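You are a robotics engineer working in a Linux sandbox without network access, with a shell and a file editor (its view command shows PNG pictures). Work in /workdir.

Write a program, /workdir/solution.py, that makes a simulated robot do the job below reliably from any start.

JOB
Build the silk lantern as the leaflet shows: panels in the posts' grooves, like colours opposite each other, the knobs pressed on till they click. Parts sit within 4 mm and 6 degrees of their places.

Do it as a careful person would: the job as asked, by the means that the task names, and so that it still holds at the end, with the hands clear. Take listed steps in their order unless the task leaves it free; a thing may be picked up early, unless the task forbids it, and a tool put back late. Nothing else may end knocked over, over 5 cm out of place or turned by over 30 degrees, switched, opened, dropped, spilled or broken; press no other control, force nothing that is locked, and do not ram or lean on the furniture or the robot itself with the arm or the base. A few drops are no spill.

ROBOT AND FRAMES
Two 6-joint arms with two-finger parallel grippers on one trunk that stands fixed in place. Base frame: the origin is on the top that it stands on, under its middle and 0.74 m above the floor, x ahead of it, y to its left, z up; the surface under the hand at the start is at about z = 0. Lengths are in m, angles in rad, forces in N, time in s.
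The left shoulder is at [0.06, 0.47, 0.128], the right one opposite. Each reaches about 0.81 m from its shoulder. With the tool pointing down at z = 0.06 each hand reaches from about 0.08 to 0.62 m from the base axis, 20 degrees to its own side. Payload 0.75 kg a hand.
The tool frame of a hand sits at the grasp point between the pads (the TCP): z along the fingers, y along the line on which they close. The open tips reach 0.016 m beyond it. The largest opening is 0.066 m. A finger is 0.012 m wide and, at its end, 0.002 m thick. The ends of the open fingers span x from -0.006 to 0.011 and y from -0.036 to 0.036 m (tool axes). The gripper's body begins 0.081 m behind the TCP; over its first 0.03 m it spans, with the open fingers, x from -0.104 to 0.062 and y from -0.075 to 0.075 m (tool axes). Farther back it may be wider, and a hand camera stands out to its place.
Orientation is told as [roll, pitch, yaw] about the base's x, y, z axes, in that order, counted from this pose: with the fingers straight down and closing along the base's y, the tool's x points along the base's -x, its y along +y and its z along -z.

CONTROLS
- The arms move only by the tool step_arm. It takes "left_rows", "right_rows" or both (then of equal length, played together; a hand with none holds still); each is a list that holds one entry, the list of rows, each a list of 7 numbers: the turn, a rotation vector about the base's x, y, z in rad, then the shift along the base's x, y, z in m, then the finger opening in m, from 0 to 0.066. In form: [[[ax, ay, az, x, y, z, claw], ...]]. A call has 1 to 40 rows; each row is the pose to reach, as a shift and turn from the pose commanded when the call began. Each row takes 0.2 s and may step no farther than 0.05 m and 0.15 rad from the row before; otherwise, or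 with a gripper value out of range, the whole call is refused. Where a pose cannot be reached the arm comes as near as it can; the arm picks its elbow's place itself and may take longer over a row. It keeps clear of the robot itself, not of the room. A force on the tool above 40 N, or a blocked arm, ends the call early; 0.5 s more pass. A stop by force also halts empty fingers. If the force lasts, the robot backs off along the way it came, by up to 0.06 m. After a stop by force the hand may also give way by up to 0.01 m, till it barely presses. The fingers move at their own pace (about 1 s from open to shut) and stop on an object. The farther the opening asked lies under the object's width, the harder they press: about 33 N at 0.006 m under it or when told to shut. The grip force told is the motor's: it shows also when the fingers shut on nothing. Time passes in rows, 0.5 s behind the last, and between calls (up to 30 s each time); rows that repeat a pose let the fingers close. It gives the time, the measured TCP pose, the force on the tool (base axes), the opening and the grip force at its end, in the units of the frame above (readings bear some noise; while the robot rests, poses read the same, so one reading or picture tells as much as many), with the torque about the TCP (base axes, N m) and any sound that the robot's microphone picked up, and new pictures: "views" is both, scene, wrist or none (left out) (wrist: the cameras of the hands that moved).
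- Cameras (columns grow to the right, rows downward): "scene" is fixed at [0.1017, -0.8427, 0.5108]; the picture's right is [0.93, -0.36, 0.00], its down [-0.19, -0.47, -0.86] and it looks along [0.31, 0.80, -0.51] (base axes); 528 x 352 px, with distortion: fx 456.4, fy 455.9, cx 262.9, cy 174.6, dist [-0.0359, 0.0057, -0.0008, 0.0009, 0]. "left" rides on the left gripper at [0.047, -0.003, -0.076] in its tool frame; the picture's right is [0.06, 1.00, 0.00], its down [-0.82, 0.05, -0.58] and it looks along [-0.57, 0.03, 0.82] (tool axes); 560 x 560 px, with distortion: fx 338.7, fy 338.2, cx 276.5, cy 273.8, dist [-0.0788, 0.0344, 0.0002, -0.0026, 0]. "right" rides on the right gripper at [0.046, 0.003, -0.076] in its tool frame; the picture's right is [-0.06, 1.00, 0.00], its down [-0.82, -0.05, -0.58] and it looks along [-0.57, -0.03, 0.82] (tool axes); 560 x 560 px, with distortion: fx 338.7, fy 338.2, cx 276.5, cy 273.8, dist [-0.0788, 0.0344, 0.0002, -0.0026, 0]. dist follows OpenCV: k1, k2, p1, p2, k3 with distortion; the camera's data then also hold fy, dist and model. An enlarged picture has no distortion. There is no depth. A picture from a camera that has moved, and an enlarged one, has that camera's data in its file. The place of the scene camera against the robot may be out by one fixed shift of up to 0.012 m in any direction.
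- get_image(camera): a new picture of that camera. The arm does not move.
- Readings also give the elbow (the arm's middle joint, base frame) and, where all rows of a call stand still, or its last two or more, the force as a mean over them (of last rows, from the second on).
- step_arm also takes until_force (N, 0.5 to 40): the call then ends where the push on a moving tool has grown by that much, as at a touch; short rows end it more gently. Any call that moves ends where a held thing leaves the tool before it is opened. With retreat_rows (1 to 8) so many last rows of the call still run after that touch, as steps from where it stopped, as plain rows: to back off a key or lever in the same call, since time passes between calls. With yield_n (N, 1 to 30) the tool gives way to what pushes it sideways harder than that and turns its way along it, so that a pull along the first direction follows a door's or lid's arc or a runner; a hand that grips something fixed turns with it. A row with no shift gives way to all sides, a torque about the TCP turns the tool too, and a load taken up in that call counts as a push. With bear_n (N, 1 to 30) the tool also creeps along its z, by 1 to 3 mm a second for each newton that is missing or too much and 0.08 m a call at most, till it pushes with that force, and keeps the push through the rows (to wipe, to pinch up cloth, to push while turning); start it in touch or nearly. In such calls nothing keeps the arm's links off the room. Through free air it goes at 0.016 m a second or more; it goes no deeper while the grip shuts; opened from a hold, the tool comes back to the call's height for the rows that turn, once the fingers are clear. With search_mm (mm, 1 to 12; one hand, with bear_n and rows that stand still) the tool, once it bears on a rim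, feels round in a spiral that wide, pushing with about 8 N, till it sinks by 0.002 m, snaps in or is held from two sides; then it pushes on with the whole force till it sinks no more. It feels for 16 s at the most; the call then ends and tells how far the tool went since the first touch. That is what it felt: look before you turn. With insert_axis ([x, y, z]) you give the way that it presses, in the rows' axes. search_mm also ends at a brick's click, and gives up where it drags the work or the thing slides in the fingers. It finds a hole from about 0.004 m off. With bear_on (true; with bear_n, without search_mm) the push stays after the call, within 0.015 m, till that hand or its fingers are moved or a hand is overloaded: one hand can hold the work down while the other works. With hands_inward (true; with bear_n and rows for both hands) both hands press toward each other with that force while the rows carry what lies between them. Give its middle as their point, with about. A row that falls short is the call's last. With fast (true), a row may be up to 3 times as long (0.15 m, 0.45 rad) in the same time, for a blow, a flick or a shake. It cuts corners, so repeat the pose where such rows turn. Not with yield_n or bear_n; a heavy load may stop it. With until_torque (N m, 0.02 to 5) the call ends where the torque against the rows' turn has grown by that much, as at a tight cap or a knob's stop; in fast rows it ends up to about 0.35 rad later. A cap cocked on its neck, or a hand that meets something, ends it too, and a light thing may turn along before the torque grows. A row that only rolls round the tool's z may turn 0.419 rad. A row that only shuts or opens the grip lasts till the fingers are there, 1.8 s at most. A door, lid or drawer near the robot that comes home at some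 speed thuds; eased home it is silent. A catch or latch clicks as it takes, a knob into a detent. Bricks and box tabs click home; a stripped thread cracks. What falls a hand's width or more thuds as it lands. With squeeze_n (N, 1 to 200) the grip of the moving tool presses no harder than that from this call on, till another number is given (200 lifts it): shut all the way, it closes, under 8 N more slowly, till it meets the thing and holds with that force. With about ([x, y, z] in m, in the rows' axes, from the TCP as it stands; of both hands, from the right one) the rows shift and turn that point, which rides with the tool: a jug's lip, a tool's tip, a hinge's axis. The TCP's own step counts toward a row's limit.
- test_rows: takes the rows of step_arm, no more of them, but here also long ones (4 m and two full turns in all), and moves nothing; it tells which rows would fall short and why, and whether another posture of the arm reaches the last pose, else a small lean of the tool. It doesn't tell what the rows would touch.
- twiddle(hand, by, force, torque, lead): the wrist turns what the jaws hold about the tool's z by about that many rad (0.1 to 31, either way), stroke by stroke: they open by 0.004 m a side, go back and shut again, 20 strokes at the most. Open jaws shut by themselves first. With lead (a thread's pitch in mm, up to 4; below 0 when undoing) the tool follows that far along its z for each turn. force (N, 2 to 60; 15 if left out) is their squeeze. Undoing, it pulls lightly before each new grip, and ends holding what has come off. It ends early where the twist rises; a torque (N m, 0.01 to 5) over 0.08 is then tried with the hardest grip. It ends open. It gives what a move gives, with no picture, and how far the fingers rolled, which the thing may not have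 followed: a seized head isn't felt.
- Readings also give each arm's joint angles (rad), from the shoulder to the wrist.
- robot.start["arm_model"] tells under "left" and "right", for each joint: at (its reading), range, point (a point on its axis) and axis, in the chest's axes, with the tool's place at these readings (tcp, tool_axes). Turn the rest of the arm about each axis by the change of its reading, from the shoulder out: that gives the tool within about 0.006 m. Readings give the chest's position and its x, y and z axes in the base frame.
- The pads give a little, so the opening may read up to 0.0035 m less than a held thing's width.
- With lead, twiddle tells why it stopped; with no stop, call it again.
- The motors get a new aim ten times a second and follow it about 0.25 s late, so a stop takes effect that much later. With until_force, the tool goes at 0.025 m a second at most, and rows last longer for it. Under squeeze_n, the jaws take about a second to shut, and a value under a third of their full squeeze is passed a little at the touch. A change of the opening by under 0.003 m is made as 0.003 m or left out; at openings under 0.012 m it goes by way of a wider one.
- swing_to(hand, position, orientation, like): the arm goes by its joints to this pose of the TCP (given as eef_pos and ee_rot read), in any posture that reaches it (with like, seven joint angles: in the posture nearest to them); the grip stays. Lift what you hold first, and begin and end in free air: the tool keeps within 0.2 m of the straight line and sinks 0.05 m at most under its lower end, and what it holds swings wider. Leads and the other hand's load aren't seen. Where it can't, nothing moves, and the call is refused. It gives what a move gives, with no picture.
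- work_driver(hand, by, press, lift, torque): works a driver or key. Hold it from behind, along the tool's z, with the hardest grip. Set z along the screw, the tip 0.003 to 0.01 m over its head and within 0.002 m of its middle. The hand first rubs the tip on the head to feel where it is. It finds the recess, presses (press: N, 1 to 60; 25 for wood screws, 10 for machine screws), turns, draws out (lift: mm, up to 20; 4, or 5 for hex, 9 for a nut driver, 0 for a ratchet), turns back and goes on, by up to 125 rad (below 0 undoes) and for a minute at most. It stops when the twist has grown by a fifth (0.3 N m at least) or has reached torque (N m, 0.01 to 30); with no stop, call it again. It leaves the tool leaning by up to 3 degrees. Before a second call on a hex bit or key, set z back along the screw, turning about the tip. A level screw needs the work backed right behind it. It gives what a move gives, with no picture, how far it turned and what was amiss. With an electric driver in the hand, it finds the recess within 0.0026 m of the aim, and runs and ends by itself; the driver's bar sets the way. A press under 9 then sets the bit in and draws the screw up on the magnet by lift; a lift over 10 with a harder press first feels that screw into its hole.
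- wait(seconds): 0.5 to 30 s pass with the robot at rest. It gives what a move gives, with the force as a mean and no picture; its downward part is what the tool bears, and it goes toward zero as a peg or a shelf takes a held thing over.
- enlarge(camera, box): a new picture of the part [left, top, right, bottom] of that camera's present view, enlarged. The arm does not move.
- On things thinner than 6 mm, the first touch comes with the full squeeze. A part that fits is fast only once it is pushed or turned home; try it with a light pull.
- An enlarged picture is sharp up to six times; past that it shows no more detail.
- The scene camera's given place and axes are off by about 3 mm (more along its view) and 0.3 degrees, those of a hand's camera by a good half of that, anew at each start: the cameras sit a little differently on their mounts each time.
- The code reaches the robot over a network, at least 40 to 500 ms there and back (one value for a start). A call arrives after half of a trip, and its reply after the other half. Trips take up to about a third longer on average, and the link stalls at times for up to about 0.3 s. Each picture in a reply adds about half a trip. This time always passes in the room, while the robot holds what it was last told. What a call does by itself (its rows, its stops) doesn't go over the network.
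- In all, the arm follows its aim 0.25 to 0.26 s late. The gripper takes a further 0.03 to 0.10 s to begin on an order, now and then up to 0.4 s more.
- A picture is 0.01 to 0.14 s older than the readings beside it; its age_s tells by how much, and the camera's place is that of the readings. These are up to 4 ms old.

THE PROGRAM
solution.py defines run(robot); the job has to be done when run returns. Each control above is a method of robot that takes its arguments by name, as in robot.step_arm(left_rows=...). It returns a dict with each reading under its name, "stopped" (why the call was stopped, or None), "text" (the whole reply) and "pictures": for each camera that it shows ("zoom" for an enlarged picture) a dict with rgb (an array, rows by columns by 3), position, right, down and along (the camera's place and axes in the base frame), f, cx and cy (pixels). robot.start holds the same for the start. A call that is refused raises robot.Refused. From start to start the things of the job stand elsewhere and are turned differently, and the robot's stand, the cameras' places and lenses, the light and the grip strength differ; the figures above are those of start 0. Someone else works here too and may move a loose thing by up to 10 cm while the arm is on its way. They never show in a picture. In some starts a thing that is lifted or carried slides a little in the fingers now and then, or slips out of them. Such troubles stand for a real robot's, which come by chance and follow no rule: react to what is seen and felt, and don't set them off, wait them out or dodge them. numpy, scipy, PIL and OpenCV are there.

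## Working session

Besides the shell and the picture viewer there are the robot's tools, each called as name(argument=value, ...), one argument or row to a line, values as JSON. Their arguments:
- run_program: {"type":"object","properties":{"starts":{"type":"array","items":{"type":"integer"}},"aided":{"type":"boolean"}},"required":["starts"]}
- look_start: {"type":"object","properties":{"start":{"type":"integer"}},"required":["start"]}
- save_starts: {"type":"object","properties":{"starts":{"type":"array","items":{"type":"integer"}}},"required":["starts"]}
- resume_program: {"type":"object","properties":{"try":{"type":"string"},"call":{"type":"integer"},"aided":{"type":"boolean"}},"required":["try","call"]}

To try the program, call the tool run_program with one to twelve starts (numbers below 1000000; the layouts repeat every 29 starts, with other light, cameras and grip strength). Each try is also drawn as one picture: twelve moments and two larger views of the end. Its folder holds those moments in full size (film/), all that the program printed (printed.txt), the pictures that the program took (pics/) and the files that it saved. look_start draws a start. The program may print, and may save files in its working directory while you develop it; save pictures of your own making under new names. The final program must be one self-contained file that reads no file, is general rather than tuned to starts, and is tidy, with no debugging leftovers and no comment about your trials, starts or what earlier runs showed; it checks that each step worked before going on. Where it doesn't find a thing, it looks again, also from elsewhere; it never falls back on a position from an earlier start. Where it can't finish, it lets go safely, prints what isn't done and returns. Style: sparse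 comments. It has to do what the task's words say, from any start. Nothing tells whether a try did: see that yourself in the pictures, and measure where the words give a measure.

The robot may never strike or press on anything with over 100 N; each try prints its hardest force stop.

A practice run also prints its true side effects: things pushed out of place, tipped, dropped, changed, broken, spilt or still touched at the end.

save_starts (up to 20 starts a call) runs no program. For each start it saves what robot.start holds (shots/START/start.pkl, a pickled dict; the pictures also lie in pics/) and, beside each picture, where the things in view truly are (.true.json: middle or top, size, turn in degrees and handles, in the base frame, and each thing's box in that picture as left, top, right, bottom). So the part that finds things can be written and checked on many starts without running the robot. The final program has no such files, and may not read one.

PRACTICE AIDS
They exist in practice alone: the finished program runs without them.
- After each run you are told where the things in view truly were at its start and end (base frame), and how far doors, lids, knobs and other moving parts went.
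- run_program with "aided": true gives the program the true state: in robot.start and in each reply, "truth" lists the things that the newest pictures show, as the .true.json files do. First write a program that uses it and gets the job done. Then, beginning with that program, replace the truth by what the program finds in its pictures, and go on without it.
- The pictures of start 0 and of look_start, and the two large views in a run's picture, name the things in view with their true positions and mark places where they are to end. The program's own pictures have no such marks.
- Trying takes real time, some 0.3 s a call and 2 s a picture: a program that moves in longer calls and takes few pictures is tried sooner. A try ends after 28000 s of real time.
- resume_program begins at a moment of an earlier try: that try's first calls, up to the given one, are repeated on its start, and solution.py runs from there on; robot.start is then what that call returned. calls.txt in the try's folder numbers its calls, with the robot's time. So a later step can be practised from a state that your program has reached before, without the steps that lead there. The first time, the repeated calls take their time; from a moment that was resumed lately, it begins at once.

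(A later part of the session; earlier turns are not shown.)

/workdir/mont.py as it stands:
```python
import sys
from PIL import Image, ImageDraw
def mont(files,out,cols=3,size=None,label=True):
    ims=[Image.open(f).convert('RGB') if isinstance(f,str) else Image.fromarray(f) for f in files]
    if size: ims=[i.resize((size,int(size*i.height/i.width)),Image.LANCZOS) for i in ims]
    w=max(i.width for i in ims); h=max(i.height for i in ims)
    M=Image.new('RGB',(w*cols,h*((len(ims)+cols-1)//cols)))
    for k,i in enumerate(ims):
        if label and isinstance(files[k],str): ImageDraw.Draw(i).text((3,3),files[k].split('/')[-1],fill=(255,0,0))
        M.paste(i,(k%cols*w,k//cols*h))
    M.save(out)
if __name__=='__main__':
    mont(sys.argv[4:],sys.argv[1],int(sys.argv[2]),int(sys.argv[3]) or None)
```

run_program(
  starts=[212,213,214,215,216,217],
)

```text
start 212: the program ran to its end; ended at 1753 s after 807 calls; force stops 0; side effects: none; picture: runs/071_start212/film.png
truly, at the start (base frame, m): lantern base middle [0.327, -0.226, 0.015], turned -101.0 degrees; battery candle middle [0.486, -0.328, 0.033], turned 179.0 degrees; grooved post middle [0.365, -0.381, 0.088], turned -97.0 degrees; grooved post middle [0.358, -0.44, 0.088], turned -7.0 degrees; grooved post middle [0.417, -0.448, 0.088], turned -97.0 degrees; grooved post middle [0.424, -0.388, 0.088], turned 173.0 degrees; pink silk panel middle [0.387, 0.127, 0.065], turned 24.0 degrees; teal silk panel middle [0.404, 0.089, 0.065], turned 24.0 degrees; pink silk panel middle [0.443, 0.001, 0.065], turned 24.0 degrees; teal silk panel middle [0.423, 0.047, 0.065], turned 24.0 degrees; lantern frame middle [0.138, -0.138, 0.006], turned -76.0 degrees; brass knob middle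 [0.194, -0.336, 0.013], turned 60.0 degrees; brass knob middle [0.358, -0.505, 0.013], turned -171.0 degrees; brass knob middle [0.245, -0.424, 0.013], turned 41.0 degrees; brass knob middle [0.241, -0.372, 0.013], turned 42.0 degrees; poppy stem middle [0.5, 0.357, 0.075], turned -90.0 degrees
truly, at the end (base frame, m): lantern base middle [0.327, -0.226, 0.015], turned -101.0 degrees; battery candle middle [0.327, -0.226, 0.041], turned 178.0 degrees; grooved post middle [0.264, -0.269, 0.088], turned -11.0 degrees; grooved post middle [0.371, -0.289, 0.088], turned 80.0 degrees; grooved post middle [0.285, -0.163, 0.088], turned -101.0 degrees; grooved post middle [0.391, -0.183, 0.088], turned 169.0 degrees; pink silk panel middle [0.381, -0.236, 0.087], turned -101.0 degrees; teal silk panel middle [0.338, -0.173, 0.087], turned 170.0 degrees; pink silk panel middle [0.274, -0.217, 0.087], turned 80.0 degrees; teal silk panel middle [0.317, -0.279, 0.087], turned 169.0 degrees; lantern frame middle [0.327, -0.226, 0.151], turned -100.0 degrees; brass knob middle [0.285, -0.163, 0.17], turned 101.0 degrees; brass knob middle [0.391, -0.183, 0.17], turned -121.0 degrees; brass knob middle [0.264, -0.269, 0.17], turned 76.0 degrees; brass knob middle [0.371, -0.289, 0.17], turned 91.0 degrees; leaf collar middle [0.255, 0.55, 0.011], turned -108.0 degrees
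Setback: the post slid in the hand
Setback: the knob slipped out of the hand

start 213: the program ran to its end; ended at 1067 s after 644 calls; force stops 0; side effects: none; picture: runs/071_start213/film.png
truly, at the start (base frame, m): lantern base middle [0.294, -0.209, 0.015], turned -178.0 degrees; battery candle middle [0.396, -0.491, 0.033], turned -126.0 degrees; grooved post middle [0.342, -0.358, 0.088], turned -78.0 degrees; grooved post middle [0.355, -0.416, 0.088], turned 12.0 degrees; grooved post middle [0.413, -0.404, 0.088], turned -78.0 degrees; grooved post middle [0.401, -0.345, 0.088], turned -168.0 degrees; pink silk panel middle [0.391, 0.126, 0.065], turned -8.0 degrees; teal silk panel middle [0.385, 0.085, 0.065], turned -8.0 degrees; pink silk panel middle [0.372, -0.01, 0.065], turned -8.0 degrees; teal silk panel middle [0.379, 0.04, 0.065], turned -8.0 degrees; lantern frame middle [0.193, 0.011, 0.006], turned -131.0 degrees; brass knob middle [0.419, -0.133, 0.013], turned -137.0 degrees; brass knob middle [0.499, -0.204, 0.013], turned 158.0 degrees; brass knob middle [0.224, -0.511, 0.013], turned -10.0 degrees; brass knob middle [0.237, -0.393, 0.013], turned -3.0 degrees; panel holder middle [0.382, 0.06, 0.014], turned -98.0 degrees
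truly, at the end (base frame, m): lantern base middle [0.294, -0.209, 0.015], turned -178.0 degrees; battery candle middle [0.295, -0.208, 0.041], turned -5.0 degrees; grooved post middle [0.239, -0.157, 0.088], turned -88.0 degrees; grooved post middle [0.242, -0.265, 0.088], turned 2.0 degrees; grooved post middle [0.35, -0.262, 0.088], turned 92.0 degrees; grooved post middle [0.347, -0.153, 0.088], turned -178.0 degrees; pink silk panel middle [0.348, -0.208, 0.087], turned -88.0 degrees; teal silk panel middle [0.293, -0.155, 0.087], turned -179.0 degrees; teal silk panel middle [0.296, -0.263, 0.087], turned -179.0 degrees; lantern frame middle [0.295, -0.208, 0.151], turned -179.0 degrees; brass knob middle [0.239, -0.157, 0.17], turned -89.0 degrees; brass knob middle [0.347, -0.153, 0.17], turned 160.0 degrees; brass knob middle [0.242, -0.265, 0.17], turned 51.0 degrees; brass knob middle [0.35, -0.262, 0.17], turned -1.0 degrees; leaf collar middle [0.26, 0.435, 0.011], turned -60.0 degrees; stepped block middle [0.365, 0.55, 0.027], turned -90.0 degrees

start 214: the program ran to its end; ended at 1207 s after 625 calls; force stops 0; side effects: none; picture: runs/071_start214/film.png
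truly, at the start (base frame, m): lantern base middle [0.237, -0.251, 0.015], turned -80.0 degrees; battery candle middle [0.426, -0.233, 0.033], turned 103.0 degrees; grooved post middle [0.464, -0.351, 0.088], turned -93.0 degrees; grooved post middle [0.461, -0.411, 0.088], turned -3.0 degrees; grooved post middle [0.521, -0.414, 0.088], turned -93.0 degrees; grooved post middle [0.524, -0.354, 0.088], turned 177.0 degrees; pink silk panel middle [0.464, 0.03, 0.065], turned 5.0 degrees; teal silk panel middle [0.467, -0.011, 0.065], turned 5.0 degrees; pink silk panel middle [0.475, -0.108, 0.065], turned 5.0 degrees; teal silk panel middle [0.471, -0.057, 0.065], turned 5.0 degrees; lantern frame middle [0.263, -0.05, 0.006], turned -83.0 degrees; brass knob middle [0.519, -0.492, 0.013], turned -134.0 degrees; brass knob middle [0.482, -0.284, 0.013], turned 28.0 degrees; brass knob middle [0.37, -0.097, 0.013], turned -91.0 degrees; brass knob middle [0.253, -0.462, 0.013], turned -112.0 degrees; poppy stem middle [0.5, 0.357, 0.075], turned -90.0 degrees
truly, at the end (base frame, m): lantern base middle [0.237, -0.251, 0.015], turned -80.0 degrees; battery candle middle [0.238, -0.25, 0.041], turned 131.0 degrees; grooved post middle [0.175, -0.207, 0.088], turned -80.0 degrees; grooved post middle [0.193, -0.313, 0.088], turned 10.0 degrees; grooved post middle [0.281, -0.189, 0.088], turned -170.0 degrees; grooved post middle [0.3, -0.295, 0.088], turned 100.0 degrees; pink silk panel middle [0.228, -0.198, 0.087], turned -170.0 degrees; teal silk panel middle [0.291, -0.242, 0.087], turned -80.0 degrees; pink silk panel middle [0.247, -0.304, 0.087], turned 10.0 degrees; teal silk panel middle [0.184, -0.259, 0.087], turned 100.0 degrees; lantern frame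 middle [0.237, -0.251, 0.151], turned -80.0 degrees; brass knob middle [0.175, -0.207, 0.17], turned -65.0 degrees; brass knob middle [0.281, -0.189, 0.17], turned 55.0 degrees; brass knob middle [0.194, -0.313, 0.17], turned -95.0 degrees; brass knob middle [0.3, -0.295, 0.17], turned -73.0 degrees; leaf collar middle [0.26, 0.435, 0.011], turned -60.0 degrees

start 215: the program ran to its end; ended at 1829 s after 892 calls; force stops 0; side effects: none; picture: runs/071_start215/film.png
truly, at the start (base frame, m): lantern base middle [0.21, -0.138, 0.015], turned -73.0 degrees; battery candle middle [0.508, -0.202, 0.033], turned -128.0 degrees; grooved post middle [0.409, -0.408, 0.088], turned -63.0 degrees; grooved post middle [0.437, -0.461, 0.088], turned 27.0 degrees; grooved post middle [0.49, -0.434, 0.088], turned -63.0 degrees; grooved post middle [0.462, -0.381, 0.088], turned -153.0 degrees; pink silk panel middle [0.491, 0.131, 0.065], turned -7.0 degrees; teal silk panel middle [0.487, 0.09, 0.065], turned -7.0 degrees; pink silk panel middle [0.475, -0.006, 0.065], turned -7.0 degrees; teal silk panel middle [0.481, 0.044, 0.065], turned -7.0 degrees; lantern frame middle [0.262, 0.128, 0.006], turned -13.0 degrees; brass knob middle [0.285, -0.286, 0.013], turned -57.0 degrees; brass knob middle [0.255, -0.53, 0.013], turned 41.0 degrees; brass knob middle [0.154, -0.358, 0.013], turned -48.0 degrees; brass knob middle [0.386, -0.035, 0.013], turned 101.0 degrees; poppy stem middle [0.5, 0.357, 0.075], turned -90.0 degrees
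truly, at the end (base frame, m): lantern base middle [0.21, -0.138, 0.015], turned -73.0 degrees; battery candle middle [0.21, -0.138, 0.041], turned -106.0 degrees; grooved post middle [0.173, -0.205, 0.088], turned 17.0 degrees; grooved post middle [0.277, -0.174, 0.088], turned 106.0 degrees; grooved post middle [0.246, -0.07, 0.088], turned -163.0 degrees; grooved post middle [0.143, -0.101, 0.088], turned -74.0 degrees; pink silk panel middle [0.262, -0.122, 0.087], turned -73.0 degrees; teal silk panel middle [0.195, -0.086, 0.087], turned -163.0 degrees; pink silk panel middle [0.157, -0.153, 0.087], turned -73.0 degrees; teal silk panel middle [0.226, -0.19, 0.087], turned -163.0 degrees; lantern frame middle [0.21, -0.137, 0.151], turned 17.0 degrees; brass knob middle [0.277, -0.174, 0.17], turned -41.0 degrees; brass knob middle [0.173, -0.205, 0.17], turned 118.0 degrees; brass knob middle [0.246, -0.07, 0.17], turned -120.0 degrees; brass knob middle [0.143, -0.101, 0.17], turned 118.0 degrees; leaf collar middle [0.26, 0.435, 0.011], turned -60.0 degrees
Setback: the knob slipped out of the hand
Setback: the knob slipped out of the hand
Setback: the knob slipped out of the hand
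Setback: the knob slipped out of the hand
Setback: the knob slipped out of the hand
Setback: the knob slipped out of the hand

start 216: the program ran to its end; ended at 1258 s after 685 calls; force stops 0; side effects: none; picture: runs/071_start216/film.png
truly, at the start (base frame, m): lantern base middle [0.324, -0.206, 0.015], turned 31.0 degrees; battery candle middle [0.494, -0.165, 0.033], turned 66.0 degrees; grooved post middle [0.449, -0.402, 0.088], turned -96.0 degrees; grooved post middle [0.442, -0.461, 0.088], turned -6.0 degrees; grooved post middle [0.502, -0.468, 0.088], turned -96.0 degrees; grooved post middle [0.508, -0.408, 0.088], turned 174.0 degrees; pink silk panel middle [0.475, 0.119, 0.065], turned 1.0 degrees; teal silk panel middle [0.476, 0.078, 0.065], turned 1.0 degrees; pink silk panel middle [0.478, -0.019, 0.065], turned 1.0 degrees; teal silk panel middle [0.477, 0.032, 0.065], turned 1.0 degrees; lantern frame middle [0.224, 0.054, 0.006], turned -53.0 degrees; brass knob middle [0.38, -0.498, 0.013], turned -152.0 degrees; brass knob middle [0.479, -0.526, 0.013], turned 91.0 degrees; brass knob middle [0.233, -0.358, 0.013], turned 70.0 degrees; brass knob middle [0.162, -0.317, 0.013], turned -47.0 degrees; stepped block middle [0.365, 0.55, 0.027], turned -90.0 degrees
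truly, at the end (base frame, m): lantern base middle [0.324, -0.206, 0.015], turned 31.0 degrees; battery candle middle [0.324, -0.205, 0.041], turned 70.0 degrees; grooved post middle [0.25, -0.187, 0.088], turned -59.0 degrees; grooved post middle [0.306, -0.28, 0.088], turned 31.0 degrees; grooved post middle [0.343, -0.132, 0.088], turned -148.0 degrees; grooved post middle [0.398, -0.224, 0.088], turned 121.0 degrees; pink silk panel middle [0.296, -0.16, 0.087], turned -149.0 degrees; teal silk panel middle [0.371, -0.177, 0.087], turned -59.0 degrees; pink silk panel middle [0.352, -0.253, 0.087], turned -149.0 degrees; teal silk panel middle [0.278, -0.234, 0.087], turned 121.0 degrees; lantern frame middle [0.325, -0.206, 0.151], turned -59.0 degrees; brass knob middle [0.398, -0.224, 0.17], turned -120.0 degrees; brass knob middle [0.343, -0.132, 0.17], turned 137.0 degrees; brass knob middle [0.25, -0.187, 0.17], turned -142.0 degrees; brass knob middle [0.306, -0.28, 0.17], turned -58.0 degrees; leaf collar middle [0.26, 0.435, 0.011], turned -60.0 degrees
Setback: the knob is not in its place

start 217: the program ran to its end; ended at 1178 s after 702 calls; force stops 0; side effects: none; picture: runs/071_start217/film.png
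truly, at the start (base frame, m): lantern base middle [0.315, -0.22, 0.015], turned -80.0 degrees; battery candle middle [0.22, -0.362, 0.033], turned -32.0 degrees; grooved post middle [0.457, -0.375, 0.088], turned -102.0 degrees; grooved post middle [0.445, -0.434, 0.088], turned -12.0 degrees; grooved post middle [0.503, -0.446, 0.088], turned -102.0 degrees; grooved post middle [0.516, -0.387, 0.088], turned 168.0 degrees; pink silk panel middle [0.471, 0.113, 0.065], turned -2.0 degrees; teal silk panel middle [0.47, 0.071, 0.065], turned -2.0 degrees; pink silk panel middle [0.467, -0.025, 0.065], turned -2.0 degrees; teal silk panel middle [0.469, 0.025, 0.065], turned -2.0 degrees; lantern frame middle [0.169, 0.012, 0.006], turned 82.0 degrees; brass knob middle [0.456, -0.256, 0.013], turned -125.0 degrees; brass knob middle [0.376, -0.476, 0.013], turned -71.0 degrees; brass knob middle [0.195, -0.442, 0.013], turned -24.0 degrees; brass knob middle [0.254, -0.467, 0.013], turned 81.0 degrees; poppy stem middle [0.5, 0.357, 0.075], turned -90.0 degrees
truly, at the end (base frame, m): lantern base middle [0.315, -0.22, 0.015], turned -80.0 degrees; battery candle middle [0.316, -0.219, 0.041], turned -33.0 degrees; grooved post middle [0.253, -0.176, 0.088], turned -79.0 degrees; grooved post middle [0.272, -0.282, 0.088], turned 11.0 degrees; grooved post middle [0.359, -0.157, 0.088], turned -170.0 degrees; grooved post middle [0.378, -0.263, 0.088], turned 101.0 degrees; pink silk panel middle [0.306, -0.167, 0.087], turned -170.0 degrees; teal silk panel middle [0.368, -0.21, 0.087], turned -80.0 degrees; pink silk panel middle [0.326, -0.272, 0.087], turned -170.0 degrees; teal silk panel middle [0.262, -0.229, 0.087], turned -80.0 degrees; lantern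 frame middle [0.315, -0.22, 0.151], turned 10.0 degrees; brass knob middle [0.359, -0.157, 0.17], turned -56.0 degrees; brass knob middle [0.378, -0.263, 0.17], turned -29.0 degrees; brass knob middle [0.272, -0.282, 0.17], turned 0.0 degrees; brass knob middle [0.253, -0.176, 0.17], turned 132.0 degrees; leaf collar middle [0.26, 0.435, 0.011], turned -60.0 degrees
```

```bash
cd /workdir && rm -f v/a.png && P=runs/071_start213/pics; L=$(ls $P | grep _right.png | sort -n | tail -1); python mont.py v/a.png 2 640 $P/$L runs/071_start213/film/$(ls runs/071_start213/film | tail -1); cmp solution.py final_v10.py && cmp solution.py runs/071_start217/solution.py && echo same; grep -n -i "say(\|open(\|pickle\|# dev\|debug\|truth\|print(" solution.py; grep -n "^import\|^from" solution.py; wc -l solution.py; cat runs/07[01]_*/printed.txt | sort | uniq -c
```

```text
same
2951:            print('No click was heard from a knob.')
2985:                print('Setback:', trouble)
3022:        print('Stopped: %s. Not in place: %s.' % (trouble, ', '.join(undone)))
6:import contextlib
7:import itertools
9:import cv2
10:import numpy as np
11:from scipy.ndimage import median_filter
12:from scipy.spatial import ConvexHull
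13:from scipy.spatial.transform import Rotation
3023 solution.py
      1 Setback: the knob is not in its place
      7 Setback: the knob slipped out of the hand
      1 Setback: the panel is not in its place
      1 Setback: the panel was missed
      1 Setback: the post slid in the hand
```

View /workdir/v/a.png

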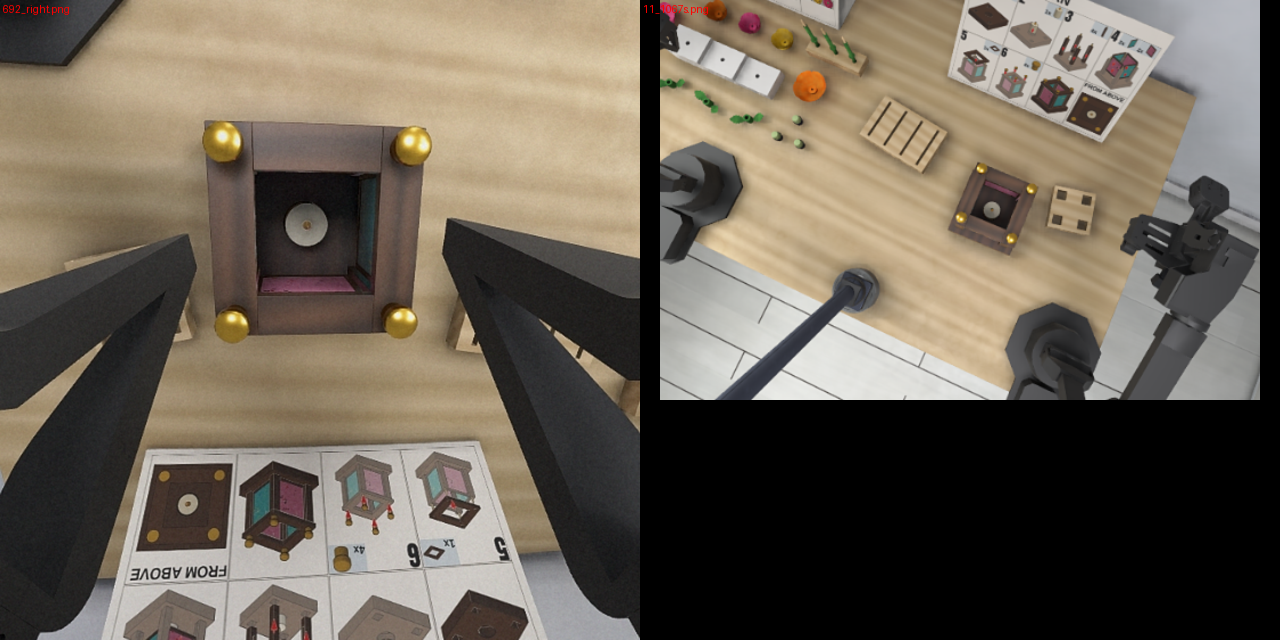

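```bash
cd /workdir && rm -f v/a.png && P=runs/071_start213/pics; python mont.py v/a.png 6 280 $(ls $P | grep _right.png | sort -n | tail -72 | awk 'NR%4==1' | sed "s|^|$P/|")
```

```text
(no output)
```

View /workdir/v/a.png

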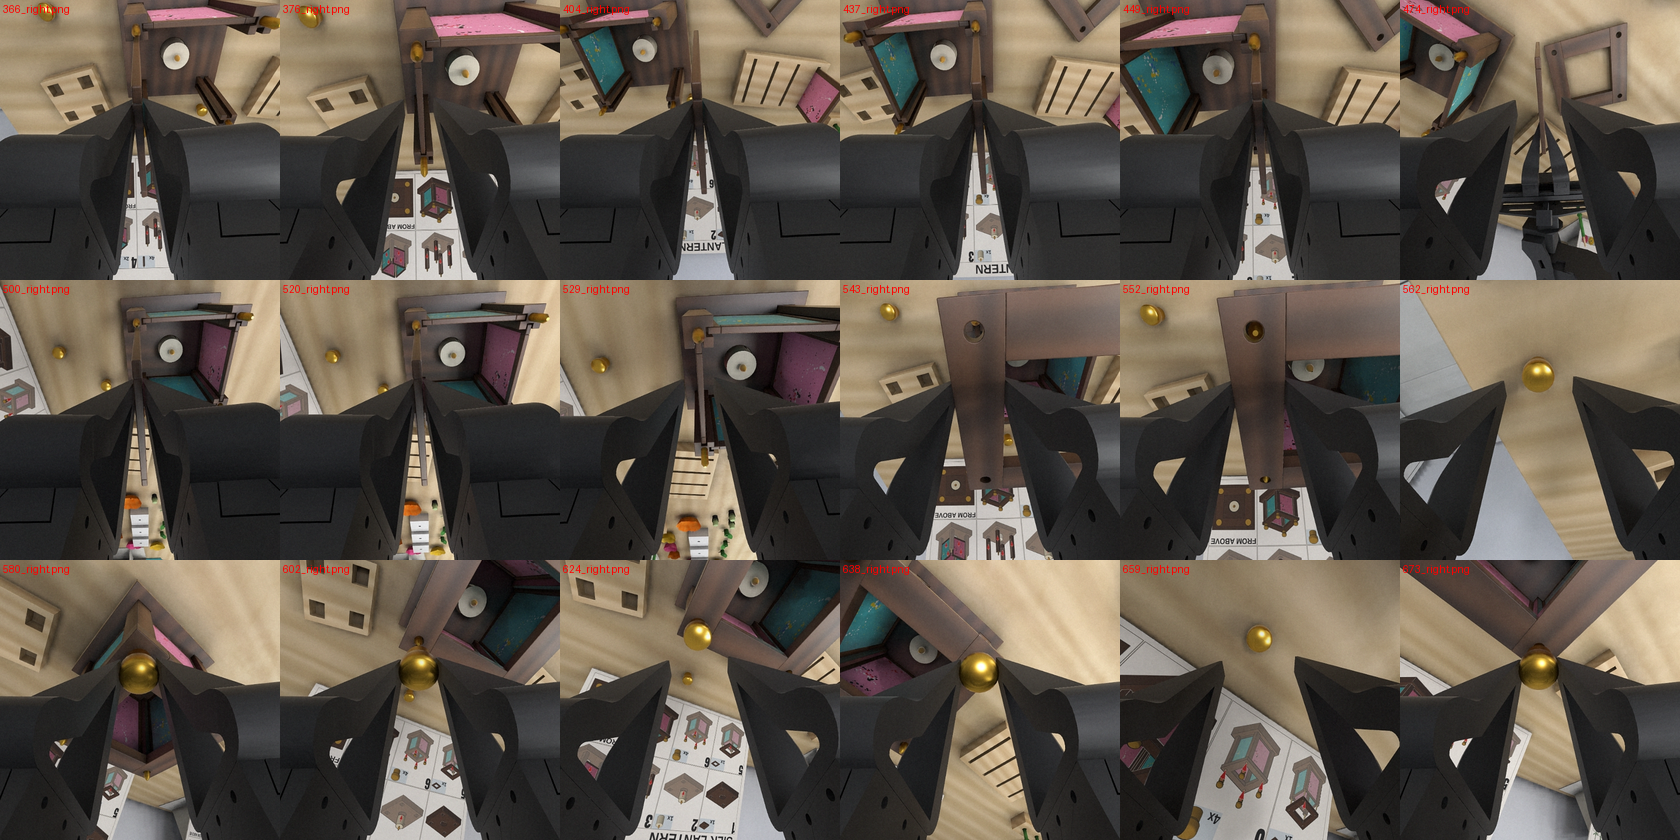

